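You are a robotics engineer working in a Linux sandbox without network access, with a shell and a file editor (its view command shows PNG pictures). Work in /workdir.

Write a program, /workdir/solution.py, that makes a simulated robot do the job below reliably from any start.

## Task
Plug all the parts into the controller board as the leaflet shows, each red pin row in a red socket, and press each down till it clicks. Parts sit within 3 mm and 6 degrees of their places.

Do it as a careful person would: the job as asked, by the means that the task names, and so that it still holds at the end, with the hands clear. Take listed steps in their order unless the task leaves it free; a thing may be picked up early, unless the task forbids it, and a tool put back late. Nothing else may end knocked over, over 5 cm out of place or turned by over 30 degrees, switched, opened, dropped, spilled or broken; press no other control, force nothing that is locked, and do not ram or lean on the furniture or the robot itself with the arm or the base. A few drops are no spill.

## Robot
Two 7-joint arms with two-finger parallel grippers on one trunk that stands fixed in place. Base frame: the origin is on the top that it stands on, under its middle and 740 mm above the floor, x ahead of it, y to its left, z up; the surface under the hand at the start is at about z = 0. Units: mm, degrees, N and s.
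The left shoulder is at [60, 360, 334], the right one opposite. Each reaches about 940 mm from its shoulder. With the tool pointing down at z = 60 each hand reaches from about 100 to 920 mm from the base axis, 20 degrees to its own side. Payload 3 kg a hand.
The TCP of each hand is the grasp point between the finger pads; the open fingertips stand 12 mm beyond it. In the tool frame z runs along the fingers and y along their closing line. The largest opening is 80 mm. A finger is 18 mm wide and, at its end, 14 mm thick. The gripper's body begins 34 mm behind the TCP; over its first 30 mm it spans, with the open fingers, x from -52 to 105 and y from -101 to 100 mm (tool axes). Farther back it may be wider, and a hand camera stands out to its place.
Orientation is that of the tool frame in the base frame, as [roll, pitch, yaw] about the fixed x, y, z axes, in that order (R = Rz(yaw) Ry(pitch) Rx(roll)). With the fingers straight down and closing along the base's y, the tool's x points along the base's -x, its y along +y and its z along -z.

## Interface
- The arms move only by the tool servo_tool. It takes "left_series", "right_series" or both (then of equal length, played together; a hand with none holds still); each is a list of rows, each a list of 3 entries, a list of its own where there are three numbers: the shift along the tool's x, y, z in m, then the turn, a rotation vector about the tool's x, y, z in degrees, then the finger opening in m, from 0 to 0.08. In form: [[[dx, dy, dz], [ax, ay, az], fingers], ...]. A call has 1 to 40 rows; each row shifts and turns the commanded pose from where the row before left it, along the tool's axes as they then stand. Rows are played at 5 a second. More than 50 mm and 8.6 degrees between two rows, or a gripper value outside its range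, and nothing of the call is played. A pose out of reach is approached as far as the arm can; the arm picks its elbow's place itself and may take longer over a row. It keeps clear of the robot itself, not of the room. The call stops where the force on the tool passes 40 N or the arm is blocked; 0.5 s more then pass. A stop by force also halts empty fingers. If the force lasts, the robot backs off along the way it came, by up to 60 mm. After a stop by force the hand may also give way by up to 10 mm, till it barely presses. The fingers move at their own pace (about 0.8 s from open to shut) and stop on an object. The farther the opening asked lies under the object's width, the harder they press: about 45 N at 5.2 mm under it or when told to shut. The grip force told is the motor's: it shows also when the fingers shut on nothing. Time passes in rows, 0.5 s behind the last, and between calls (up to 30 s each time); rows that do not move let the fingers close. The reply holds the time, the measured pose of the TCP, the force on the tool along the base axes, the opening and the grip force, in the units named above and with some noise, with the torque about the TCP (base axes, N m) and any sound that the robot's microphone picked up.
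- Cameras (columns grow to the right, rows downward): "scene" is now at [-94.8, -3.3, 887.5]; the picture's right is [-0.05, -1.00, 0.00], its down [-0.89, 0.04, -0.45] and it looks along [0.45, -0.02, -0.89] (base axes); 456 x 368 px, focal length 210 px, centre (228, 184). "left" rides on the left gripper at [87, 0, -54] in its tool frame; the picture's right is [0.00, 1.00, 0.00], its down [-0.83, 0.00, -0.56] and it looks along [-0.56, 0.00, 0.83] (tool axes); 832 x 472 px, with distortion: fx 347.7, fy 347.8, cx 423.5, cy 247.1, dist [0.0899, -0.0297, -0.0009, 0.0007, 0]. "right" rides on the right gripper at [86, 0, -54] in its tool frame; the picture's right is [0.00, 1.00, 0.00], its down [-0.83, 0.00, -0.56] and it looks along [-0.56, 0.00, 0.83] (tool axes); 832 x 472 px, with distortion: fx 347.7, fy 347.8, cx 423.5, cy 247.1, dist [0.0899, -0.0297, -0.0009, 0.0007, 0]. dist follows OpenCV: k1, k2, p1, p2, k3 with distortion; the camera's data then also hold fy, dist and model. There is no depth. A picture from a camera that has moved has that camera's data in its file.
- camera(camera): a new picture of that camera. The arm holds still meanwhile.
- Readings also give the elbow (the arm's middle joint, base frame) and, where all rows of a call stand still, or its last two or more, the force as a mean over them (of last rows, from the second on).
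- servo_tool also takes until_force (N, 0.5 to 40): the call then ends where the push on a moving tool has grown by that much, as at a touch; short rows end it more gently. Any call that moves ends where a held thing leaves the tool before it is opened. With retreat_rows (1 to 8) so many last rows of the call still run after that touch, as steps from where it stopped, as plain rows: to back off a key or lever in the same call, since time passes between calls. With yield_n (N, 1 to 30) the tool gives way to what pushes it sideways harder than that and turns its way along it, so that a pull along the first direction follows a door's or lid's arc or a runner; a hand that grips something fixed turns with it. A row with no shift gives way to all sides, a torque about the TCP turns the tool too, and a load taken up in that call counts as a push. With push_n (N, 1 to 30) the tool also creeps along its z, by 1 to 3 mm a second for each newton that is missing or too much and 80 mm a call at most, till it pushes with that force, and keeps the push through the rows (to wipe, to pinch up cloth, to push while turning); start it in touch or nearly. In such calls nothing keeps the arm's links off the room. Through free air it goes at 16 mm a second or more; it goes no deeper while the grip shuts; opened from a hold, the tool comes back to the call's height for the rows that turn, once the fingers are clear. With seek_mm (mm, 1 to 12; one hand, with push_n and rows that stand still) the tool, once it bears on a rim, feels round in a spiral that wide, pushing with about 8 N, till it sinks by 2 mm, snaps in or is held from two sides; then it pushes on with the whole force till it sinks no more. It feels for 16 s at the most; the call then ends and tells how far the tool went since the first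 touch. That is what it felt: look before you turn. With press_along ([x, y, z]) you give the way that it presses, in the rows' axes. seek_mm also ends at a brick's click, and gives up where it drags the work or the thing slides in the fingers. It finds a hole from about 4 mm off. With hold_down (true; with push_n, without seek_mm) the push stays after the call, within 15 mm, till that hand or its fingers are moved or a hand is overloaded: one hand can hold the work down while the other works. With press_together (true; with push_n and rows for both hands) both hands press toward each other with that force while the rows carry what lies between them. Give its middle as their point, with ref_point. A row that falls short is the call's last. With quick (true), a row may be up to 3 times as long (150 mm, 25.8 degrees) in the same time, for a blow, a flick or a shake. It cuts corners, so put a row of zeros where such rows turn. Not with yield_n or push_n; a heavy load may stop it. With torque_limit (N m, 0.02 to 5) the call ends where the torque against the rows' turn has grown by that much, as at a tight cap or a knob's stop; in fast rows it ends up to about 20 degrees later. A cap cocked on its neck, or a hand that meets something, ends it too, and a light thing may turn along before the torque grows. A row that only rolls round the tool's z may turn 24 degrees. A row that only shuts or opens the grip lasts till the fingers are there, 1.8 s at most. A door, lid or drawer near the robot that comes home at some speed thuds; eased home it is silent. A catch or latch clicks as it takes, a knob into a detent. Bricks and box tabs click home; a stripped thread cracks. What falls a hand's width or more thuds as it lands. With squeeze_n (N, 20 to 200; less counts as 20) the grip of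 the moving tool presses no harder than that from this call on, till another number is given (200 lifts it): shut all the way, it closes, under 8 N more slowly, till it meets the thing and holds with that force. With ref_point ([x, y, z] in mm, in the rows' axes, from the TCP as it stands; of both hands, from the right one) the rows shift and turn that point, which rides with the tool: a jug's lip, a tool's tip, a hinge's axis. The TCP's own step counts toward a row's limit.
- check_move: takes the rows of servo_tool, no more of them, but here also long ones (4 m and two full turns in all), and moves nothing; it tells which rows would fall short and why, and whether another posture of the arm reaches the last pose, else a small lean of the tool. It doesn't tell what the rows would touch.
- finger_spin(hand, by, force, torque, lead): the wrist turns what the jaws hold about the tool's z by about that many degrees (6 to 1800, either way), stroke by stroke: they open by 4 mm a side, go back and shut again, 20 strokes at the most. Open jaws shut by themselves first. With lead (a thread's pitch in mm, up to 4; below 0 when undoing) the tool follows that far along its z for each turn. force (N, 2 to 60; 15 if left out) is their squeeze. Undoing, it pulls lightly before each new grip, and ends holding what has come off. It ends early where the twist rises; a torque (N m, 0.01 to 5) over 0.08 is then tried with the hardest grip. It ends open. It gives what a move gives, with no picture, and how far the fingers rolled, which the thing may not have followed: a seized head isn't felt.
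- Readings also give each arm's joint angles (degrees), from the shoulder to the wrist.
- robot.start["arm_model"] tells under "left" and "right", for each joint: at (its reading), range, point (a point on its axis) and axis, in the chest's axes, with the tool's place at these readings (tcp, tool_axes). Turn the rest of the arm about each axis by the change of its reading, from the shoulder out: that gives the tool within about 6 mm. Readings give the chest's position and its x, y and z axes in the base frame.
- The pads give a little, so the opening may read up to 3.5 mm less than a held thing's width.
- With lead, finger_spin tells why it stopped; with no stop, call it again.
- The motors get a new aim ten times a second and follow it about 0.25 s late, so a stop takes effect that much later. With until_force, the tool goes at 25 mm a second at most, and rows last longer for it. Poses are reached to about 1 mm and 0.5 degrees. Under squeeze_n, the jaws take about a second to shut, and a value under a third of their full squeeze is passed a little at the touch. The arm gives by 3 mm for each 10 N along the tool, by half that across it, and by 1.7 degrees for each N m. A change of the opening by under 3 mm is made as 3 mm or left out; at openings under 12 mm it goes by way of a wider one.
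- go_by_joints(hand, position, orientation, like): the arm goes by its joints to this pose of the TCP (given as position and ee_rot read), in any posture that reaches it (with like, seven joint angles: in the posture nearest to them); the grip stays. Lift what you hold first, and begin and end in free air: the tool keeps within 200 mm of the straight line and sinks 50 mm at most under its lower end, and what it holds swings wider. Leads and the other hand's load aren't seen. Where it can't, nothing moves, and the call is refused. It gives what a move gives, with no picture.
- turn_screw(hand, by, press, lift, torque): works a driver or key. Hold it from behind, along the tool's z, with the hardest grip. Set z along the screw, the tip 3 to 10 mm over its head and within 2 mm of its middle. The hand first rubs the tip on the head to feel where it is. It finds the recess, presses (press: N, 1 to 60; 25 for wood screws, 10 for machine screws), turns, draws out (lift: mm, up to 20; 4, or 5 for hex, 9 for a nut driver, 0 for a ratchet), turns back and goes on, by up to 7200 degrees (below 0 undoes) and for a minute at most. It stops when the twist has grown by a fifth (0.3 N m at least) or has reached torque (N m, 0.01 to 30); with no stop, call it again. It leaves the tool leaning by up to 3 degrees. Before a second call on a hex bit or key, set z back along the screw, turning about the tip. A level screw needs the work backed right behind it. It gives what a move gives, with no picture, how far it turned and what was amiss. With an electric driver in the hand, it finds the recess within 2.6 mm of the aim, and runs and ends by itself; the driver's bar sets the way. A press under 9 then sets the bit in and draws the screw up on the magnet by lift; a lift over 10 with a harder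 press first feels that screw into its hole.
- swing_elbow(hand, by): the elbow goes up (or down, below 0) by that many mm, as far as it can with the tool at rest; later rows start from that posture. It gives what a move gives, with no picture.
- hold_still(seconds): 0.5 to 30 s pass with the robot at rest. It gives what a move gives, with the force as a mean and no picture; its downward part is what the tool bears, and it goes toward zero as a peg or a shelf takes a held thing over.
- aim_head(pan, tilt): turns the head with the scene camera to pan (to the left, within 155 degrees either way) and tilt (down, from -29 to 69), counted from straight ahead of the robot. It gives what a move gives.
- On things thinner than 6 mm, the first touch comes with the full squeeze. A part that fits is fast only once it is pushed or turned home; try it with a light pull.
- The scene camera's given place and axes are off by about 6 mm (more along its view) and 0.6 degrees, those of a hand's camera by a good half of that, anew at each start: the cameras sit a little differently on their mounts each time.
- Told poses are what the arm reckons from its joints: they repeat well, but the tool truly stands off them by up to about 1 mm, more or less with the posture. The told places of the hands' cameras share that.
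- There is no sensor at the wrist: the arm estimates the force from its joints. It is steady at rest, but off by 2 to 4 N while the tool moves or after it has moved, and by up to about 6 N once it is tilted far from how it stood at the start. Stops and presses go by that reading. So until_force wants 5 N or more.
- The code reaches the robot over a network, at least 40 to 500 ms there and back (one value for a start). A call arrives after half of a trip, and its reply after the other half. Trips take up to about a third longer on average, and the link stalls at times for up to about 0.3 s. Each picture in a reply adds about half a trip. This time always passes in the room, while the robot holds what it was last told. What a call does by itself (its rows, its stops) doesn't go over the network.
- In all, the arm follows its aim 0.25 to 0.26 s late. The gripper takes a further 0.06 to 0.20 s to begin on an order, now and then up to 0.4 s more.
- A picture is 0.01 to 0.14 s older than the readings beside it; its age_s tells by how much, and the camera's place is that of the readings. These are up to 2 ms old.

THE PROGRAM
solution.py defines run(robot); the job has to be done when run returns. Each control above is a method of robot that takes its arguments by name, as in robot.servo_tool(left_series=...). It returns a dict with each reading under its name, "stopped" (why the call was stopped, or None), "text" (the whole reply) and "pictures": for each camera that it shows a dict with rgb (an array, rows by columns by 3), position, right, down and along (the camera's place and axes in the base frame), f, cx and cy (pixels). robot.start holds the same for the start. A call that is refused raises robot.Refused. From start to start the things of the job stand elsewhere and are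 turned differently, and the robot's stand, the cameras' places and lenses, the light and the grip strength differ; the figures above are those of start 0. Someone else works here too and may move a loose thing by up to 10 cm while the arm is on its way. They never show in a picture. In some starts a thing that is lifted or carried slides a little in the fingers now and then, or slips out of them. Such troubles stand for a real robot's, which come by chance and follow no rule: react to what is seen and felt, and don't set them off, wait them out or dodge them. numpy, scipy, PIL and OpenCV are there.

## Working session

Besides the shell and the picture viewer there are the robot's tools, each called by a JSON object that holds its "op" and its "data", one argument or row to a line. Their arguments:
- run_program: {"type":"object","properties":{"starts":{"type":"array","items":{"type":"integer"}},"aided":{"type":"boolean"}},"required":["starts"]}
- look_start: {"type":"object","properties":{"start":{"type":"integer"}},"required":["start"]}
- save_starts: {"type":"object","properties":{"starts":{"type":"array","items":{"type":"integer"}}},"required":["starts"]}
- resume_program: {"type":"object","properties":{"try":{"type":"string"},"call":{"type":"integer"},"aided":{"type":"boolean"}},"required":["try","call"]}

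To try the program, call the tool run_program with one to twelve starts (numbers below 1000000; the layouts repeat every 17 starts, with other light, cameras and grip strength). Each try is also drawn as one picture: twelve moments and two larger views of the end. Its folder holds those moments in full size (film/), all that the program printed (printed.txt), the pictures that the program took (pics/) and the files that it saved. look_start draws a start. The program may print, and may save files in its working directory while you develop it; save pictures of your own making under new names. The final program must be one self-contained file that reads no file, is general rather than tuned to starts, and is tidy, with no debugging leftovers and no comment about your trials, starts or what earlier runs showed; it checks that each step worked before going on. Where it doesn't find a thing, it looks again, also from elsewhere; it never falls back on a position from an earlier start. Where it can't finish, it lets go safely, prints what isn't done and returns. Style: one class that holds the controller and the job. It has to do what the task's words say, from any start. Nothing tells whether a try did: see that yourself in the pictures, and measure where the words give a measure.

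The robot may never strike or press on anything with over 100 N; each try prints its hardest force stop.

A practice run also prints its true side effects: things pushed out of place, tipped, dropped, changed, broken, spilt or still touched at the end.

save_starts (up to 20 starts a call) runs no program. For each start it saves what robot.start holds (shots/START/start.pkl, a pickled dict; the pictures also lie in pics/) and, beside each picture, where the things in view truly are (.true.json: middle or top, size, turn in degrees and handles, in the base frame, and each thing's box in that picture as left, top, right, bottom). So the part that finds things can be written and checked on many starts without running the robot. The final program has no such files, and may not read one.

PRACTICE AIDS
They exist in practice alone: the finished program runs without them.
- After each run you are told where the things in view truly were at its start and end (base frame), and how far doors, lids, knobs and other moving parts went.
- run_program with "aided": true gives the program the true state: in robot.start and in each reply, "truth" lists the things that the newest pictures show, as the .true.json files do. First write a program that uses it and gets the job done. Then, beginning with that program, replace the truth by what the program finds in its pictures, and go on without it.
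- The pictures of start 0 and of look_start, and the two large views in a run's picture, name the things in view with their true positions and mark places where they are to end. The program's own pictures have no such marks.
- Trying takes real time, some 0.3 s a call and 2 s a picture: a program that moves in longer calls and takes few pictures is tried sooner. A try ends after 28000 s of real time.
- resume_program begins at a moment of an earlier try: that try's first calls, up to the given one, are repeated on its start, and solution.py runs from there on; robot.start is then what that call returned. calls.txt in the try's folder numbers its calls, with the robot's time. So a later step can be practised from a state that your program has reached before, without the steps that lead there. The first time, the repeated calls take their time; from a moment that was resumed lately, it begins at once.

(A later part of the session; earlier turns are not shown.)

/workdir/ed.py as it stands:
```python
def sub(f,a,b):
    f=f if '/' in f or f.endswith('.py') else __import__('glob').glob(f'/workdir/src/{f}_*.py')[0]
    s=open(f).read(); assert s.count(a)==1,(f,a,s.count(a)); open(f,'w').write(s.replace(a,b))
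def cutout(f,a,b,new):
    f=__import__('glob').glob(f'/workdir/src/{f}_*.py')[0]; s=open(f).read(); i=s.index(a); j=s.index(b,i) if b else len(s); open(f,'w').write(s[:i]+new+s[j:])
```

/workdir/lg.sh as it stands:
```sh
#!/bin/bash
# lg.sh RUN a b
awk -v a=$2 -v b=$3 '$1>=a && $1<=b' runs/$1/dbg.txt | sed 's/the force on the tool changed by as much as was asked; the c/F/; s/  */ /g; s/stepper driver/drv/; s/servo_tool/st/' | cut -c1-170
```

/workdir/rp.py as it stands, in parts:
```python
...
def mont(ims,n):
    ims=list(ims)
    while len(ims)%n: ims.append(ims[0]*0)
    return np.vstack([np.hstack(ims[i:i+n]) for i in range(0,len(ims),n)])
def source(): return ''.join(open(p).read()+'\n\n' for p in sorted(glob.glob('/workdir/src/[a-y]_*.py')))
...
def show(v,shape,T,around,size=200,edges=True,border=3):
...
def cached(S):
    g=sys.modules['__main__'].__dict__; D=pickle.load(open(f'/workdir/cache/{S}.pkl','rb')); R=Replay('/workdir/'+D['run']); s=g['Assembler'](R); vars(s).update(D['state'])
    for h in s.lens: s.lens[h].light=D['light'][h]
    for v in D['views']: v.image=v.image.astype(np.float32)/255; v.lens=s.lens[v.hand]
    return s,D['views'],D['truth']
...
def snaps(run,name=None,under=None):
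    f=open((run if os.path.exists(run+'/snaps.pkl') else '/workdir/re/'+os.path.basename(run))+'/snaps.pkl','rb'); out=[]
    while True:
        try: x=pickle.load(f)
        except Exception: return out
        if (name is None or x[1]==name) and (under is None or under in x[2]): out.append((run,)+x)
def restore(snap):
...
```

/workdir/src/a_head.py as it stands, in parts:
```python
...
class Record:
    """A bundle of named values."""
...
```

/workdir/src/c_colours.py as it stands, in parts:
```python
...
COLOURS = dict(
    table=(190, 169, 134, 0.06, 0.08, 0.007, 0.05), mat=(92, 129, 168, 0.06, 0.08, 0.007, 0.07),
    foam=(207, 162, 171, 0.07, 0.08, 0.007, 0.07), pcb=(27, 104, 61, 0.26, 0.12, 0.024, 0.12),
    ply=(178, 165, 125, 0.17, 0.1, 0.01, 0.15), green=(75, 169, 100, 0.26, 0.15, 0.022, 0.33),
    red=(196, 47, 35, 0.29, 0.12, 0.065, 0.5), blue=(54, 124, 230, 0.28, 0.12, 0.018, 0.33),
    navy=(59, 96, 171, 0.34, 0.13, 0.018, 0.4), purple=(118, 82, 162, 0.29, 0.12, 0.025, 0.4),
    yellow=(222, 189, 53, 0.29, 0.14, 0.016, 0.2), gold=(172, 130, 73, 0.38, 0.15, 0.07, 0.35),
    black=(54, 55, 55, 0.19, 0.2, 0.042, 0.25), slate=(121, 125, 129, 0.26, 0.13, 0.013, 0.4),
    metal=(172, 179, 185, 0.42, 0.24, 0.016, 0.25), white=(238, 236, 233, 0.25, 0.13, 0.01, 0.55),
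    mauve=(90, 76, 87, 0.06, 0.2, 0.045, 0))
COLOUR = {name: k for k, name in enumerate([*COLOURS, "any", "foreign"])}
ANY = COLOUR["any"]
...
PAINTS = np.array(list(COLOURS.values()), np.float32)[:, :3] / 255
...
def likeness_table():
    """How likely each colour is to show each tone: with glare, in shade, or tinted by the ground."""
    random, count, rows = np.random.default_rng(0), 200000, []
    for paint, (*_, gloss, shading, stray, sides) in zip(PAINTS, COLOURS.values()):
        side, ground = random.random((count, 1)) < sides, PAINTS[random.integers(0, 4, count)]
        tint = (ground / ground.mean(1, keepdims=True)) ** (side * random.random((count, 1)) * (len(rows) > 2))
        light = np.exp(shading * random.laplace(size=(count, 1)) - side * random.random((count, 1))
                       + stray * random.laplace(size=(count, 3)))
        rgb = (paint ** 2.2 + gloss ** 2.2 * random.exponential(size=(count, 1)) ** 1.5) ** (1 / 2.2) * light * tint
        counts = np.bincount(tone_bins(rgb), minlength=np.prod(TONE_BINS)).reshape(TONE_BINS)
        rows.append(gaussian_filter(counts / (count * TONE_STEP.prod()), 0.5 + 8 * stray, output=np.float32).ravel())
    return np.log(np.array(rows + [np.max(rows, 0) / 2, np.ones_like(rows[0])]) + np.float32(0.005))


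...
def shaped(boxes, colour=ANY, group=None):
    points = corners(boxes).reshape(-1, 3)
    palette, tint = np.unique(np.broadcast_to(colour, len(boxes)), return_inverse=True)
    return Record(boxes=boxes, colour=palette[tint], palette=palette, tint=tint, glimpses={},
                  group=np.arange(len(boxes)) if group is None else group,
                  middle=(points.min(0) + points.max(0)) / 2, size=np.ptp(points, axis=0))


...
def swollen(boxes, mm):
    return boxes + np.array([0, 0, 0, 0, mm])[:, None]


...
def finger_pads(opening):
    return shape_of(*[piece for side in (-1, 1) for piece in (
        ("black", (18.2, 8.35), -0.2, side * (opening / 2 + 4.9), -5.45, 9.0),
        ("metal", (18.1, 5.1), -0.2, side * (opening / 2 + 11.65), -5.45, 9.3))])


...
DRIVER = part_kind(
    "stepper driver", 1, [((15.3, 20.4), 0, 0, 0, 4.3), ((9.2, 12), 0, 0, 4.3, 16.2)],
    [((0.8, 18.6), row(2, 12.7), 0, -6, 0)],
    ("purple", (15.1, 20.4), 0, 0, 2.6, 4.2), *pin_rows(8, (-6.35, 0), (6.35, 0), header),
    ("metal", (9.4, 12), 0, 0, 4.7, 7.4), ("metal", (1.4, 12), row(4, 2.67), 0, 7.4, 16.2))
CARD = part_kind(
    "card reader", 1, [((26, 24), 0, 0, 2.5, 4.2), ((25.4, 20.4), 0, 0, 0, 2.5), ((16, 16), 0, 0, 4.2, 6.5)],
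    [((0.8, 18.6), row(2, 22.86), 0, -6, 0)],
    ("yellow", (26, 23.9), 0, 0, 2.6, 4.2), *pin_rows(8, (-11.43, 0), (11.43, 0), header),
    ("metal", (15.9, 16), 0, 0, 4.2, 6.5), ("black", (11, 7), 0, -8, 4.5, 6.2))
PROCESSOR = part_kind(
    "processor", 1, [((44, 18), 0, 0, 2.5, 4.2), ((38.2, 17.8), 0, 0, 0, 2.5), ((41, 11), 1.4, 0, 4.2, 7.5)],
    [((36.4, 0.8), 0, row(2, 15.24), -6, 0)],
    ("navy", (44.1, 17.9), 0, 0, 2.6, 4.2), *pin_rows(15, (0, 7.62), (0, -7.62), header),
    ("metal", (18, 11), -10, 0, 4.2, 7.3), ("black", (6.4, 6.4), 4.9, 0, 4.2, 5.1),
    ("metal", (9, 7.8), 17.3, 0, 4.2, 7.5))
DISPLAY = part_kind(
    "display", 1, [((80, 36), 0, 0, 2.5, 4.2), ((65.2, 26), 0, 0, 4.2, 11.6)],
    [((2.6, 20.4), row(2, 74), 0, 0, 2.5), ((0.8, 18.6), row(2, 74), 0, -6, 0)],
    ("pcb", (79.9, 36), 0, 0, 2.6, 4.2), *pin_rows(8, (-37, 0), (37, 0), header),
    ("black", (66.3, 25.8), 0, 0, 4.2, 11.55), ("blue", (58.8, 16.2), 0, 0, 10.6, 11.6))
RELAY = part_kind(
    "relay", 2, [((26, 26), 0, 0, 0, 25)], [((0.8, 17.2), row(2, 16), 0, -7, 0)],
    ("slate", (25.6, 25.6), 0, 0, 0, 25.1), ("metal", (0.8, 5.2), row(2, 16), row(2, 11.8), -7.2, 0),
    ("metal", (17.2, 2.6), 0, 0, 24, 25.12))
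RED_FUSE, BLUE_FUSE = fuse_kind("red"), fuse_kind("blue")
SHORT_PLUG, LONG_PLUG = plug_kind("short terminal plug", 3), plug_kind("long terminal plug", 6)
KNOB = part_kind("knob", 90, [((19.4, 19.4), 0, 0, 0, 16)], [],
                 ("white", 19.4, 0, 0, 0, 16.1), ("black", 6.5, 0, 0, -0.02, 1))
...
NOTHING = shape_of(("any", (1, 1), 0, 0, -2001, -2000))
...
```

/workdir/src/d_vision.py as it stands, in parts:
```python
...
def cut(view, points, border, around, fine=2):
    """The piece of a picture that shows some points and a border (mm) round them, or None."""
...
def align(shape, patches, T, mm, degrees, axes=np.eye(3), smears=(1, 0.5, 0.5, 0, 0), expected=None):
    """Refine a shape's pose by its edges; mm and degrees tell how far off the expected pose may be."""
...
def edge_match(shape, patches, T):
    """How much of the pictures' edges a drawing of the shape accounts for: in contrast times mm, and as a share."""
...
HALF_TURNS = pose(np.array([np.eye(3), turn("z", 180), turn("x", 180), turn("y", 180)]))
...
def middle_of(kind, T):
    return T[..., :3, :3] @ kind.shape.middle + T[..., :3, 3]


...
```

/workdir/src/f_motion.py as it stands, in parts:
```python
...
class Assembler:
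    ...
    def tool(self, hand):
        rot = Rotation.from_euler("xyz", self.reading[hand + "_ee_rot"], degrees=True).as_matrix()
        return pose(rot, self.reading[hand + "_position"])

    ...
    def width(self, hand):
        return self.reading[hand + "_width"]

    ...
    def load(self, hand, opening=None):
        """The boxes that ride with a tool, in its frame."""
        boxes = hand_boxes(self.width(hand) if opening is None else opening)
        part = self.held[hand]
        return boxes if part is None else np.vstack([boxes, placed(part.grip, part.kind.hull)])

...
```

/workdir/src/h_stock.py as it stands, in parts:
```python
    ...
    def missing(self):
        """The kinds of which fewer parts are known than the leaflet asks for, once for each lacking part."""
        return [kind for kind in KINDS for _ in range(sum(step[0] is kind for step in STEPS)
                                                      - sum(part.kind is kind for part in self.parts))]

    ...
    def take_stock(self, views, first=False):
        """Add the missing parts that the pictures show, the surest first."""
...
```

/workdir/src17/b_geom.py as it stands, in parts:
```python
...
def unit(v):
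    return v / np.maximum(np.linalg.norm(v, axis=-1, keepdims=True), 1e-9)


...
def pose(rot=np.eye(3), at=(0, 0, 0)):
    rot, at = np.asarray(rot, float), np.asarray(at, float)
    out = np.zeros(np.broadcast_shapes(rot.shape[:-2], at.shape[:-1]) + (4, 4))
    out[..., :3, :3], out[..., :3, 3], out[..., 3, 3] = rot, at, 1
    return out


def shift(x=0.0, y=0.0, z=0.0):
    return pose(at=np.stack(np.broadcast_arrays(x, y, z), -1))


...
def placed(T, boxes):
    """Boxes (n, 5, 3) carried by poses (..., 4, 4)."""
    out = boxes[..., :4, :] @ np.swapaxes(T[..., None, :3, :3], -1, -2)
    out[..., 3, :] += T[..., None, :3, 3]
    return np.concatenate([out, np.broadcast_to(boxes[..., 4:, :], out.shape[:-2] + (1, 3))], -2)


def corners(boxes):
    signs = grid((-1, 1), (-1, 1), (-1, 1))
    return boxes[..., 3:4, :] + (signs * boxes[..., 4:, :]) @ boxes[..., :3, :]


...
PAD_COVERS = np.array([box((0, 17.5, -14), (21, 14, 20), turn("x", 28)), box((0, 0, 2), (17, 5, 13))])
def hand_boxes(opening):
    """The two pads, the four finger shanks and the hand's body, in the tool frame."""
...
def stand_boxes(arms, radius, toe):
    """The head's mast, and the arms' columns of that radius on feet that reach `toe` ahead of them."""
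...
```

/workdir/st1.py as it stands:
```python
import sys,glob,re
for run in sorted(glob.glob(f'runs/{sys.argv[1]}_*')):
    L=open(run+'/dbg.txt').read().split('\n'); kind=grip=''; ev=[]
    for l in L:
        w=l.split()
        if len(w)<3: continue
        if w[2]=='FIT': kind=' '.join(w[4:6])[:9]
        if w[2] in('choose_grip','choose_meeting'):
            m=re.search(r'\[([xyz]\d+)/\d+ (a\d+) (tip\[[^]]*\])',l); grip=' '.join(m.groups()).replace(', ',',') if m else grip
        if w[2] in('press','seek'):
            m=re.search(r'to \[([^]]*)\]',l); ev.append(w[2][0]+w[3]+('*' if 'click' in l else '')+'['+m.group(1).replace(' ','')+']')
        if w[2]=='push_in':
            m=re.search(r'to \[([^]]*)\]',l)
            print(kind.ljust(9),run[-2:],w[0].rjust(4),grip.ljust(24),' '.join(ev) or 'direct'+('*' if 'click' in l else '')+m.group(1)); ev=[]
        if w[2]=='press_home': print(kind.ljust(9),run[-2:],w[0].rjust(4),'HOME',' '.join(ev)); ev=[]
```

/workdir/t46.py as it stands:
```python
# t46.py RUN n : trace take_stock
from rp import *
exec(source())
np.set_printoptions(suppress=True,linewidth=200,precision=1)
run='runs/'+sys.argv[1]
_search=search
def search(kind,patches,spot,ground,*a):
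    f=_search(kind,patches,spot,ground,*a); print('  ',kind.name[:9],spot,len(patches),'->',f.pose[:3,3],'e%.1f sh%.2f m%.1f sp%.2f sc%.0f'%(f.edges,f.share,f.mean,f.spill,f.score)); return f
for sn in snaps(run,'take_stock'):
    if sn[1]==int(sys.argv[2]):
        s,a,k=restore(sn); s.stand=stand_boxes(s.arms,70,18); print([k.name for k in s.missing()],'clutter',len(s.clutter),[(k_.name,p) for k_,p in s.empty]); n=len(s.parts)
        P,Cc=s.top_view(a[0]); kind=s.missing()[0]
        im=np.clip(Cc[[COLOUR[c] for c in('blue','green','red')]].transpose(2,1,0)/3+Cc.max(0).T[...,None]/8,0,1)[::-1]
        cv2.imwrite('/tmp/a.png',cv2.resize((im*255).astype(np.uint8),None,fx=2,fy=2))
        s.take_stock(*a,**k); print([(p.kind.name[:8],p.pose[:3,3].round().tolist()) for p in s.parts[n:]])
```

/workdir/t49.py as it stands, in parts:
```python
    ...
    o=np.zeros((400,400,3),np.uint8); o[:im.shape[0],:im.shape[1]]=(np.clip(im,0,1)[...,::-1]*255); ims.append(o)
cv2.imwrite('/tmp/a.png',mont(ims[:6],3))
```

```bash
cd /workdir && export OMP_NUM_THREADS=1 OPENBLAS_NUM_THREADS=1 && PYTHONPATH=. python3 - <<'E'
from ed import *
cutout('c','    table=(190','COLOUR = {','''    table=(190, 169, 134, 0.06, 0.08, 0.007, 0.05), mat=(92, 129, 168, 0.06, 0.08, 0.007, 0.07),
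    foam=(207, 162, 171, 0.07, 0.08, 0.007, 0.07), pcb=(27, 104, 61, 0.26, 0.12, 0.024, 0.12),
    ply=(178, 165, 125, 0.17, 0.1, 0.01, 0.15), green=(75, 170, 100, 0.26, 0.12, 0.02, 0.33),
    red=(194, 47, 37, 0.27, 0.1, 0.065, 0.45), blue=(55, 123, 227, 0.28, 0.1, 0.016, 0.25),
    navy=(54, 92, 171, 0.29, 0.12, 0.015, 0.37), purple=(113, 74, 154, 0.26, 0.1, 0.03, 0.4),
    yellow=(221, 186, 46, 0.28, 0.11, 0.014, 0.2), gold=(162, 126, 56, 0.3, 0.14, 0.05, 0.25),
    black=(54, 55, 55, 0.2, 0.17, 0.048, 0.25), slate=(121, 124, 129, 0.28, 0.14, 0.012, 0.4),
    metal=(172, 178, 184, 0.41, 0.23, 0.018, 0.27), white=(238, 236, 233, 0.28, 0.11, 0.01, 0.45),
    mauve=(90, 76, 87, 0.06, 0.2, 0.045, 0))
''')
cutout('c','    """How likely each colour','        counts = np.bincount','''    """How likely each colour is to show each tone. Unlike the ground, things on it may be in shade or tinted."""
    random, count, rows = np.random.default_rng(0), 200000, []
    for paint, (*_, gloss, shading, stray, sides) in zip(PAINTS, COLOURS.values()):
        draws, ground, raised = random.random((5, count, 1)), PAINTS[random.integers(0, 4, count)], len(rows) > 2
        side, shade = draws[0] < sides, draws[1] < 0.15 * raised
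        tint = (ground / ground.mean(1, keepdims=True)) ** (side * draws[2] * raised)
        light = np.exp(shading * random.laplace(size=(count, 1)) - side * draws[3] - 1.5 * shade * draws[4]
                       + stray * random.laplace(size=(count, 3)))
        rgb = (paint ** 2.2 + gloss ** 2.2 * random.exponential(size=(count, 1)) ** 1.5) ** (1 / 2.2) * light * tint
        rgb += (rgb - rgb.mean(1, keepdims=True)) * random.normal(0, 0.1 * raised, (count, 1))
''')
E
cat > t6.py <<'E'
from rp import *
import multiprocessing as mp,time
exec(source()); np.set_printoptions(linewidth=200,suppress=True)
KN={'stepper driver':DRIVER,'processor module':PROCESSOR,'card reader':CARD,'display module':DISPLAY,'heater relay':RELAY,'red fuse':RED_FUSE,'blue fuse':BLUE_FUSE,'short terminal plug':SHORT_PLUG,'long terminal plug':LONG_PLUG,'menu knob':KNOB}
def one(S):
    if S<35: s,V,truth=cached(S)
    else:
        T=snaps(f'runs/017_start{S}','take_stock')
        if not T: return ''
        s,a,k=restore(T[0]); V=a[0]; truth=pickle.load(open(f'cache/{18+(S-18)%17}.pkl','rb'))['truth']
    s.stand,s.barred=stand_boxes(s.arms,70,18),stand_boxes(s.arms,102,40)
    t0=time.time(); s.take_stock(V,True); out=[f'{S}: {len(s.parts)} parts, clutter {len(s.clutter)}, {time.time()-t0:.0f}s, missing {[k.name for k in s.missing()]}']
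    for p in s.parts:
        m=middle_of(p.kind,p.pose); t=min([t for t in truth if KN.get(t['name']) is p.kind],key=lambda t:np.linalg.norm(t['centre']-m)); d=m-t['centre']
        if np.abs(d).max()>(4 if S<35 else 12): out.append(f"    {p.kind.name[:9]} {np.round(t['centre']).astype(int)} d{np.round(d)}")
    return ' '.join(out)
with mp.Pool(2) as p:
    for r in p.imap(one,[int(a) for a in sys.argv[1:]] or [*range(18,35),*range(41,53)],1): print(r,flush=True)
E
timeout 570 python3 t6.py
```

```text
18: 14 parts, clutter 39, 58s, missing []
19: 14 parts, clutter 35, 94s, missing []     display [247 162  22] d[0. 1. 4.]
20: 14 parts, clutter 41, 103s, missing []
21: 14 parts, clutter 45, 58s, missing []
22: 14 parts, clutter 40, 68s, missing []
23: 14 parts, clutter 45, 67s, missing []
24: 14 parts, clutter 38, 66s, missing []
25: 14 parts, clutter 46, 62s, missing []
26: 14 parts, clutter 47, 89s, missing []
27: 14 parts, clutter 41, 73s, missing []
28: 14 parts, clutter 40, 74s, missing []
29: 14 parts, clutter 38, 66s, missing []
30: 14 parts, clutter 42, 65s, missing []
31: 14 parts, clutter 44, 87s, missing []
```

```bash
cd /workdir && export OMP_NUM_THREADS=1 OPENBLAS_NUM_THREADS=1 && pkill -f t6.py; python3 t46.py 017_start51 430 | cut -c1-170; (nohup python3 t6.py 32 33 34 41 42 43 44 45 46 47 48 49 50 51 52 > t6.out 2>&1 &) ; python3 st1.py 017 2>&1 | head -90
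```

```text
['card reader'] clutter 47 []
   card read [356.6  76.2  34.3] 2 -> [356.2  75.6  33.2] e35.6 sh0.60 m1.5 sp0.14 sc857
   card read [ 300.8 -143.8   26.5] 1 -> [ 333.5 -149.4   31.5] e0.0 sh0.00 m1.0 sp1.00 sc0
   card read [ 300.9 -209.8   26.5] 1 -> [ 270.4 -207.9   36.7] e0.0 sh0.43 m-3.0 sp1.00 sc-0
[('card rea', [356.0, 76.0, 33.0])]
stepper d 41   85 y12 a1 tip[-2,0,9]       p15[0.5,-0.5,8.3] s1.5[1.7,0.1,2.2] p35[2.6,0.9,-0.9]
stepper d 41  293 x9 a1 tip[0,0,9]         p15[-0.3,0.7,5.0] s1.5[-0.5,0.5,1.9] p35*[-0.8,0.6,-0.2]
stepper d 41  352 x9 a0 tip[0,-1,11]       p15[-0.5,0.4,4.6] s1.5*[-0.1,0.5,-1.1]
stepper d 41  393 x9 a0 tip[0,0,9]         p15[0.1,0.7,5.0] s1.5[0.3,0.8,3.1] p35*[0.3,0.9,-0.8]
card read 41  429 x26 a1 tip[0,2,2]        p15[0.2,0.1,5.1] s1.5*[-0.2,-0.3,-0.3]
processor 41  489 y18 a0 tip[-1,0,2]       p15[-1.2,-0.3,5.4] s1.5[-2.5,0.0,0.1] p35[-3.5,0.1,-0.4]
processor 41  511 HOME p35[-1.7,0.6,10.1]
processor 41  531 HOME p35[-1.5,0.5,10.1]
processor 41  547 HOME p35[-1.3,-0.1,10.1]
processor 41  593 y18 a0 tip[-1,0,2]       p15[-0.6,-0.2,3.9] p35*[-1.2,0.0,-0.9]
display   41  653 x65 a5 tip[0,-2,9]       p15[-0.1,0.4,2.6] p35*[-0.1,0.0,-0.1]
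relay     41  693 x26 a1 tip[0,0,7]        p15[0.1,0.4,5.9] s1.5[0.2,0.5,2.5] p35*[0.3,0.6,0.5]
blue fuse 41  782 x4 a6 tip[0,3,9]         p15[0.8,0.4,6.9] s1.5[0.4,1.0,4.0] p35[0.9,0.5,3.6]
blue fuse 41  848 y18 a3 tip[-2,0,8]       p15[0.5,0.5,4.4] p35*[0.7,0.7,1.0]
red fuse  41  941 x4 a1 tip[0,0,9]         p15[0.2,0.0,-5.0] p35[-0.2,0.4,-5.1]
red fuse  41 1017 x4 a6 tip[0,3,10]        p15[-1.4,-0.5,5.3] s1.5[-1.4,-1.0,1.5] p35[-2.1,-1.8,-3.2]
stepper d 42   97 x9 a1 tip[0,1,12]        p15[0.5,0.1,3.7] p35*[1.1,0.9,-0.3]
stepper d 42  184 x9 a0 tip[0,0,11]        p15[-0.5,0.9,5.2] s1.5[-0.5,1.0,2.1] p35*[-0.6,1.3,-0.1]
stepper d 42  231 x9 a1 tip[0,1,9]         p15[-0.6,0.2,3.3] p35*[-0.8,0.7,-0.5]
stepper d 42  293 x9 a1 tip[0,1,12]        p15[0.8,0.5,3.0] p35*[0.9,0.9,-0.9]
card read 42  345 x26 a0 tip[0,1,2]        p15[-0.1,0.4,3.5] p35*[-0.2,0.4,-0.5]
processor 42  488 y18 a1 tip[-1,0,1]       p15[-0.5,-0.3,3.5] p35*[-1.1,-0.5,-0.3]
display   42  546 y26 a2 tip[-2,0,9]       p15[-0.5,0.3,1.8] p35*[-0.6,0.1,-2.0]
relay     42  592 y26 a0 tip[0,0,7]        p15[-0.3,0.5,5.4] s1.5[-0.4,0.4,2.8] p35*[-0.3,0.7,-0.1]
blue fuse 42  780 x4 a0 tip[0,0,10]        p15[-0.7,-0.3,5.8] s1.5[-1.2,-0.3,2.0] p35*[-0.5,-0.4,-1.6]
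red fuse  42  870 y18 a3 tip[-3,0,9]       p15[0.3,0.4,4.0] p35*[-0.2,0.6,0.1]
short ter 42  933 x15 a2 tip[0,1,10]       p15[-0.1,-0.1,4.6] p35*[-0.2,0.4,-0.4]
short ter 42  981 x15 a0 tip[0,0,6]        p15[0.4,-0.3,5.0] s1.5[0.4,-0.5,3.6] p35*[0.8,-0.5,0.7]
long term 42 1021 y13 a1 tip[0,0,6]        p15[0.6,0.3,4.5] p35*[0.8,0.3,0.2]
knob      42 1068 y19 a0 tip[0,0,6]        p15[0.0,0.4,0.9] p35*[-0.1,0.6,-0.8]
stepper d 44   94 y12 a2 tip[2,0,12]       p15[-0.9,0.4,4.3] s1.5*[-0.8,1.1,-2.5]
stepper d 44  157 x9 a2 tip[0,1,12]        p15[-0.4,0.9,5.0] s1.5[-0.3,0.6,2.0] p35*[-0.8,0.6,-1.3]
stepper d 44  221 x9 a0 tip[0,0,11]        p15[-0.4,0.1,2.7] p35*[-0.4,-0.2,-0.4]
stepper d 44  272 x9 a0 tip[0,-1,9]        p15[-0.3,0.5,2.6] p35*[-0.4,0.9,0.4]
card read 44  355 x26 a3 tip[0,9,2]        p15[-0.2,0.8,2.9] p35[-0.9,1.4,-0.7]
card read 44  388 HOME p35*[-0.3,-1.4,6.3]
processor 44  440 y18 a1 tip[0,0,1]        p15[-0.0,-0.1,4.2] s1.5*[1.0,-0.1,-0.7]
display   44  492 x65 a7 tip[0,-2,9]       p15[-0.6,0.0,4.7] s1.5*[-0.4,0.5,-2.2]
relay     44  533 y26 a0 tip[0,0,8]        p15[-0.4,0.2,3.4] p35*[-0.1,-0.5,0.1]
blue fuse 44  576 x4 a1 tip[0,0,6]         p15[0.6,0.7,3.5] p35*[0.6,0.8,-0.6]
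red fuse  44  669 x4 a2 tip[0,-1,9]        p15[-1.0,0.6,4.3] p35*[-1.0,0.7,-1.0]
short ter 44  731 x15 a8 tip[0,1,9]        p15[-0.1,0.4,4.4] p35*[-0.5,1.1,-0.1]
short ter 44  821 x15 a7 tip[0,-1,10]      p15[-0.2,0.8,4.0] p35*[-0.4,1.8,-2.1]
long term 44  867 y13 a0 tip[0,0,6]        p15[0.4,0.0,5.9] s1.5[0.7,0.1,3.7] p35*[-0.2,-0.6,1.7]
knob      44  952 y19 a0 tip[0,0,5]        p15[-0.2,0.4,1.5] p35*[0.5,0.4,-0.4]
stepper d 46   99 x9 a0 tip[0,1,11]        p15[-0.4,0.7,5.5] s1.5*[0.7,-0.4,0.2]
stepper d 46  140 x9 a0 tip[0,-1,9]        p15[0.2,-0.2,4.3] s1.5*[0.2,-0.4,-0.6]
stepper d 46  194 x9 a1 tip[0,1,10]        p15[-0.4,0.7,4.0] p35*[-0.4,0.7,-0.1]
stepper d 46  257 x9 a3 tip[0,3,11]        p15[-0.0,0.4,3.4] p35*[-0.3,0.6,-0.7]
card read 46  310 x26 a0 tip[0,0,2]        p15[-0.1,0.7,2.9] p35*[-0.1,1.1,0.1]
display   46  694 x65 a5 tip[0,-2,9]       p15[-0.1,0.2,2.7] p35*[-0.3,0.9,0.1]
relay     46  734 x26 a1 tip[0,0,9]        p15[-0.3,0.5,6.1] s1.5[-0.2,0.5,3.4] p35*[-0.6,0.6,0.7]
blue fuse 46  832 y18 a4 tip[-2,0,9]       p15[0.3,0.7,3.7] p35*[0.0,0.1,-0.0]
red fuse  46  914 x4 a1 tip[0,-1,9]        p15[0.1,-0.0,3.1] p35*[0.4,0.4,-0.3]
short ter 46  993 x15 a0 tip[0,0,9]        p15[1.0,0.6,5.6] s1.5[0.8,0.4,3.8] p35*[1.2,0.6,0.4]
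short ter 46 1034 x15 a0 tip[0,0,6]        p15[0.3,0.4,4.5] p35*[0.0,0.1,0.3]
long term 46 1071 y13 a2 tip[0,0,6]        p15[0.6,0.4,5.9] s1.5*[-0.4,0.3,1.0]
stepper d 49   99 x9 a3 tip[0,3,11]        p15[0.4,0.6,3.0] p35*[0.5,1.0,-0.4]
stepper d 49  165 x9 a1 tip[0,1,11]        p15[-0.2,0.6,3.2] p35*[-1.0,0.8,-0.3]
stepper d 49  224 x9 a0 tip[0,-1,12]       p15[0.6,0.5,4.1] s1.5*[-0.0,0.7,0.8]
stepper d 49  398 x9 a0 tip[0,1,11]        p15[-0.5,0.6,3.0] p35*[-0.5,0.6,-0.6]
card read 49  476 x26 a0 tip[0,-1,2]       p15[-0.1,-0.0,3.0] p35*[0.0,0.2,-0.7]
processor 49  529 y18 a1 tip[-1,0,1]       p15[-0.6,0.3,4.7] s1.5[-0.2,-1.4,2.0] p35*[-0.6,-1.3,-0.0]
display   49  581 x65 a2 tip[0,1,9]        p15[-0.5,0.7,5.6] s1.5*[0.1,0.3,0.2]
relay     49  641 y26 a1 tip[1,0,18]       p15[0.0,0.4,3.8] p35*[-0.3,0.3,-0.5]
blue fuse 49  834 y18 a1 tip[-3,0,8]       p15[0.4,0.3,4.5] p35*[0.6,0.1,-0.6]
red fuse  49  878 x4 a0 tip[0,0,6]         p15[-0.3,0.9,5.1] s1.5*[-0.1,0.1,-0.8]
short ter 49  948 x15 a3 tip[0,2,10]       p15[-0.3,0.2,3.6] p35*[-0.0,0.2,1.2]
stepper d 51   96 y12 a12 tip[1,0,13]      p15[0.1,-0.1,4.2] s1.5*[-0.6,-0.2,0.8]
stepper d 51  161 x9 a0 tip[0,0,11]        p15[-0.3,0.4,5.1] s1.5*[0.2,0.2,0.6]
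stepper d 51  210 y12 a0 tip[-1,0,9]       p15[0.9,0.6,8.0] s1.5[1.4,1.0,1.7] p35[1.9,1.3,1.1]
stepper d 51  230 HOME p35[0.4,1.3,13.7]
stepper d 51  305 x9 a1 tip[0,1,10]        p15[-0.1,0.7,3.7] p35*[-0.4,0.5,-0.2]
stepper d 51  361 x9 a0 tip[0,2,12]        p15[-0.7,1.4,5.5] s1.5*[0.5,1.5,0.3]
stepper d 52   95 y12 a3 tip[2,0,10]       p15[-0.3,0.4,6.0] s1.5*[-0.5,0.1,1.9]
stepper d 52  159 x9 a1 tip[0,2,12]        p15[0.4,0.4,3.7] p35*[0.9,1.2,0.1]
stepper d 52  204 y12 a27 tip[3,0,10]      p15[-0.3,0.5,2.4] p35*[-0.5,0.5,-0.5]
stepper d 52  250 x9 a1 tip[0,0,10]        p15[0.3,0.6,4.1] s1.5*[-0.1,0.7,-0.3]
processor 52  823 x44 a1 tip[0,-1,2]       p15[-0.4,-0.7,4.5] s1.5[-1.6,-0.1,1.2] p35*[-1.6,-0.1,-0.1]
display   52  878 x65 a4 tip[0,0,9]        p15[-0.3,0.6,2.7] p35*[-0.2,0.9,-0.7]
relay     52  920 x26 a0 tip[0,0,7]        p15[0.2,0.1,6.4] s1.5[0.1,0.1,3.5] p35*[0.3,0.2,0.6]
```

```bash
cd /workdir && export OMP_NUM_THREADS=1 OPENBLAS_NUM_THREADS=1 && cat > t55.py <<'E'
from rp import *
exec(source())
np.set_printoptions(suppress=True,linewidth=200,precision=1)
ims=[]
for S in sys.argv[1:]:
  for sn in snaps(f'runs/017_start{S}','examine'):
    s,a,k=restore(sn); hand,views=a[:2]
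    if len(views)<2: continue
    part=s.held[hand]; v=[v for v in views if v.hand!=hand][0]; tool=s.tool(hand); w=s.width(hand)
    shape=finger_pads(w); hidden=placed(shift(y=w/2),PAD_COVERS[:1]); hidden=np.vstack([hidden,placed(HALF_TURNS[1],hidden),placed(part.grip,swollen(part.kind.hull,.5))])
    own=placed(s.tool(v.hand),swollen(hand_boxes(s.width(v.hand)+2.5)[:6],1))
    v2=Record(lens=v.lens,image=v.image,pose=v.pose,robot=shaped(np.vstack([placed(tool,hidden),own])))
    p=cut(v2,corners(placed(tool,shape.boxes)),6,NOTHING)
    T=align(shape,[p],tool,(3,3,1.5),1e-3,axes=v.pose[:3,:3],smears=(2,2,1,1,.5,0,0))
    print(S,sn[1],part.kind.name[:8],'cam',v.pose[:3,:3].T@(T-tool)[:3,3],'base',(T-tool)[:3,3],'sh %.2f %.2f'%(edge_match(shape,[p],tool)[1],edge_match(shape,[p],T)[1]),'los',tool[:3,:3].T@unit(tool[:3,3]-v.pose[:3,3]))
    ims.append(show(v2,shape,T,NOTHING,200,border=8))
cv2.imwrite('/tmp/a.png',mont(ims[::2][:24],8))
E
python3 t55.py 42 44 | cut -c1-120; cat t6.out
```

```text
42 65 stepper  cam [ 0.1  0.  -0.1] base [-0.   0.1 -0.1] sh 0.51 0.52 los [ 0.8 -0.5 -0.3]
42 75 stepper  cam [ 0.4 -0.6  0. ] base [-0.5 -0.1 -0.5] sh 0.17 0.48 los [-0.   0.5 -0.9]
42 157 stepper  cam [ 0.3  0.4 -0.2] base [-0.3 -0.4  0.3] sh 0.56 0.72 los [ 0.8 -0.6 -0.1]
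42 167 stepper  cam [-0.3 -1.  -0. ] base [-0.4 -0.2 -0.9] sh 0.10 0.27 los [ 0.   0.7 -0.7]
42 264 stepper  cam [-0.6  0.1 -0.3] base [-0.1  0.7 -0.2] sh 0.39 0.45 los [-0.7 -0.5 -0.5]
42 274 stepper  cam [-0.   0.9  0.3] base [-0.3 -0.3 -0.8] sh 0.61 0.59 los [-0.  -1.  -0.1]
42 625 blue fus cam [ 0.6  0.6 -0.2] base [-0.5 -0.5  0.3] sh 0.24 0.42 los [ 1.   0.1 -0.2]
42 635 blue fus cam [ 0.6  0.2 -0.1] base [ 0.5  0.2 -0.4] sh 0.09 0.25 los [ 0.6  0.7 -0.5]
42 644 blue fus cam [-0.1  0.2 -0.7] base [-0.3  0.7 -0.1] sh 0.40 0.43 los [ 0.3 -0.  -1. ]
42 654 blue fus cam [ 0.3 -0.4 -1.2] base [-0.  -1.3 -0.1] sh 0.23 0.28 los [ 0.1 -0.  -1. ]
42 697 blue fus cam [ 0.4  0.  -0.3] base [-0.1  0.5 -0.2] sh 0.50 0.56 los [ 0.8 -0.6 -0.1]
42 707 blue fus cam [ 0.5 -0.1  0.1] base [-0.5  0.2 -0. ] sh -0.02 0.12 los [-0.1  0.7 -0.7]
42 753 blue fus cam [ 0.1 -0.3 -0.5] base [-0.4  0.   0.5] sh 0.50 0.67 los [ 0.8  0.6 -0.1]
42 763 blue fus cam [ 0.1 -0.1  0.6] base [-0.  -0.6 -0.1] sh 0.09 0.11 los [-0.  -0.7 -0.7]
42 842 red fuse cam [-0.1  0.7 -0.1] base [-0.1 -0.7  0.1] sh 0.46 0.59 los [0.9 0.  0.5]
42 852 red fuse cam [ 0.3 -0.1 -1.7] base [ 0.4  1.6 -0.2] sh 0.44 0.53 los [-0.7  0.  -0.7]
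42 905 short te cam [-0.3  0.6 -0.8] base [ 0.  -0.6  0.9] sh 0.51 0.67 los [1.  0.  0.1]
42 915 short te cam [ 0.1 -0.5 -1.1] base [-0.2  0.9 -0.9] sh 0.44 0.49 los [-0.4  0.1 -0.9]
44 68 stepper  cam [-0.2  0.6 -1.9] base [ 0.3 -2.   0.5] sh 0.33 0.55 los [-0.7 -0.  -0.7]
44 78 stepper  cam [ 0.4  0.3 -0.3] base [-0.2  0.4  0.4] sh 0.22 0.43 los [0.9 0.  0.4]
44 128 stepper  cam [0.4 0.7 0.5] base [ 0.8  0.3 -0.2] sh 0.08 0.38 los [-0.5 -0.5 -0.7]
44 138 stepper  cam [ 0.7  0.2 -0. ] base [-0.6  0.   0.4] sh 0.03 0.27 los [ 0.  -0.9 -0.4]
44 190 stepper  cam [0.4 0.4 0.5] base [ 0.5  0.1 -0.5] sh 0.15 0.38 los [ 0.   0.5 -0.8]
44 200 stepper  cam [-0.4  0.4 -0.5] base [0.2 0.6 0.5] sh 0.26 0.32 los [-0.   0.5 -0.9]
44 303 card rea cam [ 0.7  0.2 -0.2] base [-0.6  0.4 -0.2] sh 0.06 0.38 los [ 0.1 -1.  -0.1]
44 313 card rea cam [ 0.2  1.  -0.6] base [ 0.7 -0.5  0.8] sh 0.13 0.43 los [-0.8 -0.1 -0.7]
44 321 card rea cam [-0.2 -0.4 -2.1] base [-0.4 -2.1 -0.2] sh 0.25 0.32 los [-0.2 -0.  -1. ]
44 331 card rea cam [0.4 0.8 0. ] base [-0.5  0.7 -0.1] sh 0.34 0.62 los [ 1.   0.  -0.1]
44 615 red fuse cam [0.6 0.5 0.1] base [-0.6  0.4  0. ] sh 0.24 0.52 los [ 0.9 -0.   0.5]
44 625 red fuse cam [-0.3  0.4 -1.5] base [ 0.6 -1.4  0.3] sh 0.31 0.50 los [-0.6  0.  -0.8]
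44 637 red fuse cam [-1.1  0.2  1.4] base [ 1.7  0.7 -0.2] sh 0.04 0.29 los [ 0.2  0.6 -0.8]
44 647 red fuse cam [0.1 0.8 0.1] base [-0.4  0.2  0.7] sh -0.02 0.23 los [-0.   0.4 -0.9]
44 703 short te cam [-0.4  0.6 -1.4] base [ 0.5 -1.3  0.7] sh 0.35 0.56 los [-0.8 -0.  -0.6]
44 713 short te cam [ 0.4  0.3 -0.3] base [-0.2  0.4  0.3] sh 0.26 0.46 los [0.9 0.  0.4]
44 792 short te cam [-0.9  0.3 -1.3] base [ 1.3 -0.9  0.2] sh 0.27 0.52 los [-0.8 -0.  -0.6]
44 802 short te cam [0.7 0.3 0.1] base [-0.8  0.1 -0.2] sh 0.06 0.47 los [0.9 0.  0.4]
32: 14 parts, clutter 41, 101s, missing []     card read [ 459 -256   11] d[-4. -1. -5.]
33: 14 parts, clutter 38, 65s, missing []     relay [ 415 -150   28] d[ 1. -4.  3.]
```

View /tmp/a.png

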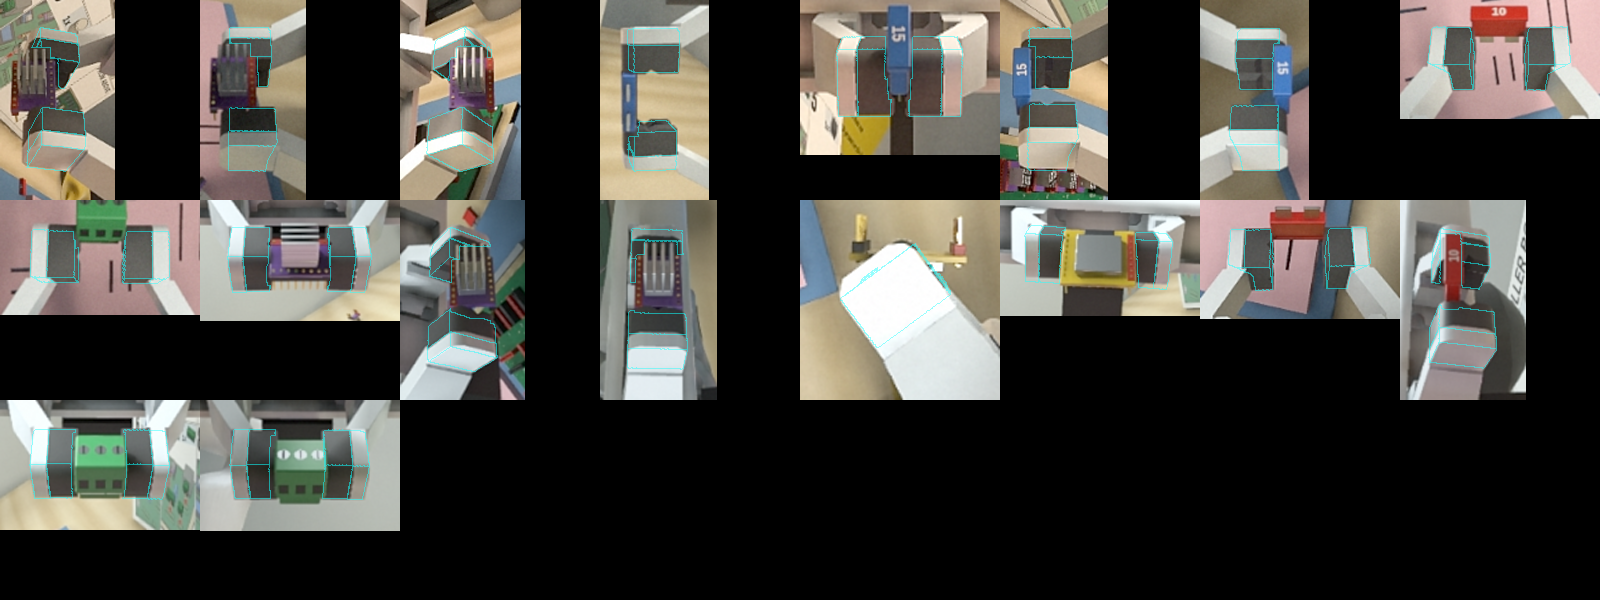

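```bash
cd /workdir && export OMP_NUM_THREADS=1 OPENBLAS_NUM_THREADS=1 && for S in 41 42 44 46 49 51 52; do python3 - <<E
import re
L=open('runs/017_start$S/dbg.txt').read().split('\n')
from rp import snaps
N={x[1]:x[3] for x in snaps('runs/017_start$S','examine')}
out=[]
for l in L:
    m=re.match(r'\s*(\d+)\s+\S+\s+measure 1 d \[(.*)\] (\S+) deg e(\S+) sh(\S+)',l)
    if m and int(m[1]) in N and 'hand_over' not in N[int(m[1])]:
        d=sum(float(x)**2 for x in m[2].split(','))**.5
        out.append(('L' if 'line_up' in N[int(m[1])] else 'P')+'%.1f/%.0f'%(d,float(m[3])))
print($S,' '.join(out))
E
done
```

```text
41 P0.9/4 L0.2/0 L2.6/5 L1.6/2 P0.2/1 P0.3/1 P1.2/2 L0.1/0 P0.5/2 L0.0/0 L0.1/0 P0.2/1 L0.1/0 L0.7/3 P0.4/1 L0.1/0 L0.1/0 P0.3/1 L0.0/0 L0.1/0 P5.7/22 L1.6/4 L0.1/0 L3.7/10 P0.7/1 L0.2/0 L0.1/0 P0.8/1 L0.1/1 L0.2/0 P1.7/2 L0.9/4 L0.4/0 P0.3/2 L2.6/2 L0.2/0 L0.6/0 P0.2/4 L0.2/0 L0.1/0 P1.0/4 P0.1/0 L0.7/1 L10.4/14 L3.3/2 P0.1/0 L0.2/0 L0.1/0 L2.1/10
42 P0.5/2 L0.2/0 L0.3/0 P0.4/2 L0.1/0 L0.0/0 P0.3/6 L0.8/7 L0.1/0 P0.7/2 L0.2/1 L0.0/0 P0.6/0 L0.0/0 L0.0/0 P1.3/7 L0.3/0 L0.1/0 P0.8/1 L0.2/1 L0.3/0 P0.6/3 L0.1/0 L0.6/2 P0.5/1 L1.3/2 L1.4/2 P0.4/3 L1.1/2 L0.1/0 P0.1/1 L1.2/0 L0.5/2 P0.3/2 L0.1/0 L1.0/4 P0.1/2 L0.0/0 L0.1/0 P0.2/0 L0.1/0 L0.0/0 P0.2/0 L0.1/1 L0.1/0 P1.1/1 L0.2/3 L0.1/2
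44 P1.6/4 L0.4/1 L0.2/2 P0.5/5 L0.1/0 L0.1/0 P0.3/1 L0.2/0 L0.1/0 P0.2/2 L0.1/0 L0.2/0 P0.6/3 L0.2/0 L0.3/1 L0.5/0 P0.5/0 L0.2/1 L0.1/0 P1.5/1 L0.1/0 L0.2/0 P1.3/1 L0.1/0 L0.1/1 P0.5/2 L0.1/0 L0.1/0 P1.1/2 L0.3/2 L0.1/0 P0.1/1 L0.1/1 L1.6/2 P0.1/0 L0.2/1 L0.1/0 P0.2/2 L0.1/0 L0.2/0 P0.5/5 L0.3/1 L0.1/0
46 P0.8/1 L0.1/0 L0.0/0 P0.7/2 L0.4/2 L0.1/0 P0.6/2 L0.1/0 L0.1/0 P2.3/7 L0.1/0 L0.2/0 P0.5/1 L0.2/1 L0.1/0 P0.6/0 L0.4/0 L0.2/0 P2.5/2 L0.1/0 L1.9/4 P0.3/0 L0.3/2 L0.6/0 P0.4/2 L0.2/0 L0.1/0 P0.9/3 L0.3/0 L0.1/0 P0.4/1 L0.2/1 L0.1/0 P1.2/1 L0.3/1 L0.1/0 P0.3/2 L0.2/1 L0.1/0
49 P0.7/1 L0.1/0 L0.1/0 P0.8/1 L0.2/0 L0.0/0 P0.5/1 L0.1/0 L0.1/0 P0.7/1 L0.2/1 L0.3/0 P0.4/2 L0.2/0 L0.0/0 P0.6/0 L0.1/0 L0.0/0 P0.4/1 L0.2/0 L1.4/2 P1.8/1 L0.9/0 L0.1/0 P0.1/2 P1.7/10 P0.2/1 L0.1/1 L0.2/1 P0.5/1 L0.1/0 L0.0/0 P0.4/1 L0.7/1 L0.3/0 P0.2/1 L0.1/0
51 P1.0/9 L1.0/4 L0.4/0 P2.6/2 L0.6/2 L0.0/0 P2.5/6 L0.0/0 L4.5/5 L1.4/1 P0.5/2 P0.1/1 L0.0/0 L0.0/0 P0.4/2 L0.1/0 L0.1/0 P1.0/3
52 P0.8/1 L2.8/4 L0.3/0 P0.6/2 L2.4/1 L0.0/0 P2.2/6 L2.6/2 L0.2/0 P0.2/1 L0.1/1 L0.1/0 P2.8/1 P2.4/4 L0.1/0 L0.2/1 P0.4/1 L0.1/0 L0.3/0 P1.4/1 L0.2/2 L2.2/3 P0.4/3 P0.3/1 L1.2/2 L1.3/1
```

```bash
cd /workdir && cat e7.py; echo ------; head -30 redo.py; cat t6.out; ./lg.sh 017_start42 90 104
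```

```text
def run(robot):
    s=Assembler(robot); out=[]
    for hand in HANDS:
        s.glide(hand, shift(z=max(350 - s.tool(hand)[2, 3], 1)) @ s.tool(hand))
    def probe(hand,c,tag,azs,yaws,leans,z=20.):
        q0=s.joints(hand); T0=s.tool(hand)
        for az in azs:
          for yaw in yaws:
            for lean in leans:
                u=np.array([np.cos(np.radians(az)),np.sin(np.radians(az)),0]); cc=np.array([*c,z])
                rot=turn(np.cross(UP,u),lean)@turn('z',yaw+az)@DOWN
                P=[pose(rot,cc+u*d) for d in np.arange(260,26,-6)]
                rows=[]; here=T0
                for T in P:
                    w=untwist(inverse(here)@T); rows.append([(w[:3]/1000).tolist(),np.degrees(w[3:]).tolist(),0.03]); here=T
                try: r=robot.check_move(**{hand+'_series':rows})['text']
                except robot.Refused as e: r='REF '+str(e)
                out.append((tag,hand,z,az,yaw,lean,q0,s.joints(OTHER[hand]),P,r))
    s.swing('left',np.array([-12,-45,0,120,0,90,-45.])); s.swing('right',np.array([40,20,20,110,-10,50,-45.]))
    probe('right',(0,0),'mast',(0,-40),(0,90,180),(0,))
    probe('right',(0,0),'mast',(0,),(90,180),(0,),150.)
    probe('right',(0,0),'mast',(0,),(90,180),(0,),300.)
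    probe('right',(60,360),'foot',(-45,),(135,160,180,225),(0,35,50))
    probe('right',(60,360),'foot',(-45,),(90,180),(0,),70.)
    import pickle; pickle.dump(out,open('probe.pkl','wb'))
------
# replays a run with the built solution.py, writing snaps into re/<run>
import sys,os,runpy
from rp import *
G=runpy.run_path('solution.py'); G['run'].__globals__.update(G)
for run in sys.argv[1:]:
    R=Replay('/workdir/'+run); d='/workdir/re/'+os.path.basename(run); os.makedirs(d,exist_ok=True); os.chdir(d); os.system('rm -f snaps.pkl'); G['run'](R)
32: 14 parts, clutter 41, 101s, missing []     card read [ 459 -256   11] d[-4. -1. -5.]
33: 14 parts, clutter 38, 65s, missing []     relay [ 415 -150   28] d[ 1. -4.  3.]
34: 14 parts, clutter 46, 87s, missing []
41: 14 parts, clutter 36, 61s, missing []
 93 160.6 press 15 from [-0.2, 0.7, 5.5] to [0.5, 0.1, 3.7] F [-1.2, 0.4, 2.6]
 96 163.5 ! st None heard: snap
 97 164.3 press 35 click from [0.5, 0.1, 3.7] to [1.1, 0.9, -0.3] F [0.8, 0.5, 2.2]
 97 164.3 push_in click from [0.1, -0.5, 7.6] to [1.1, 0.9, -0.3] F [0.8, 0.5, 2.2]
 101 168.6 measure 1 d [0.2, -0.4, 0.3] 1.2 deg e19.6 sh0.50 m-0.1 sp0.1 seen1.01 lead274
 101 168.6 stands drv [view] -> 0.40 (0.3)
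 101 168.6 empty_hands -> None (0.0)
 101 168.6 FIT 1 drv
```

```bash
cd /workdir && for S in 41 42 44 46 49 51 52; do echo -n "$S: "; grep -E "FIT|press 15" runs/017_start$S/dbg.txt | awk '/FIT/{k=$4} /press 15/{match($0,/from \[[^]]*\]/); s=substr($0,RSTART+6,RLENGTH-7); split(s,a,", "); printf "%s:%s ",k,a[3]}'; echo; done; cat t6.out | tail -n +5
```

```text
41: 0:8.1 1:5.3 2:5.2 3:5.2 4:5.6 5:5.5 5:5.4 6:5.1 7:5.9 8:7.3 8:6.3 9:-0.3 9:6.4 
42: 0:5.5 1:5.2 2:5.3 3:4.9 4:5.5 5:4.9 6:5.1 7:5.7 8:6.1 9:6.2 10:6.5 11:6.5 12:5.4 13:8.2 
44: 0:5.2 1:5.2 2:5.0 3:5.4 4:5.3 5:5.1 6:5.1 7:5.0 8:6.0 9:5.8 10:6.5 11:6.4 12:6.0 13:2.0 
46: 0:5.6 1:5.4 2:5.8 3:5.2 4:5.6 6:5.1 7:6.2 8:6.2 9:5.6 10:6.7 11:6.2 12:6.2 
49: 0:4.9 1:5.7 2:5.6 3:4.9 4:5.6 5:5.2 6:6.0 7:5.0 8:5.8 9:5.9 10:6.3 
51: 0:6.4 1:5.8 2:7.9 2:5.3 3:5.8 
52: 0:7.8 1:5.8 2:4.7 3:6.2 5:5.1 6:5.1 7:6.5 
42: 14 parts, clutter 39, 60s, missing []
43: 14 parts, clutter 47, 58s, missing []
```

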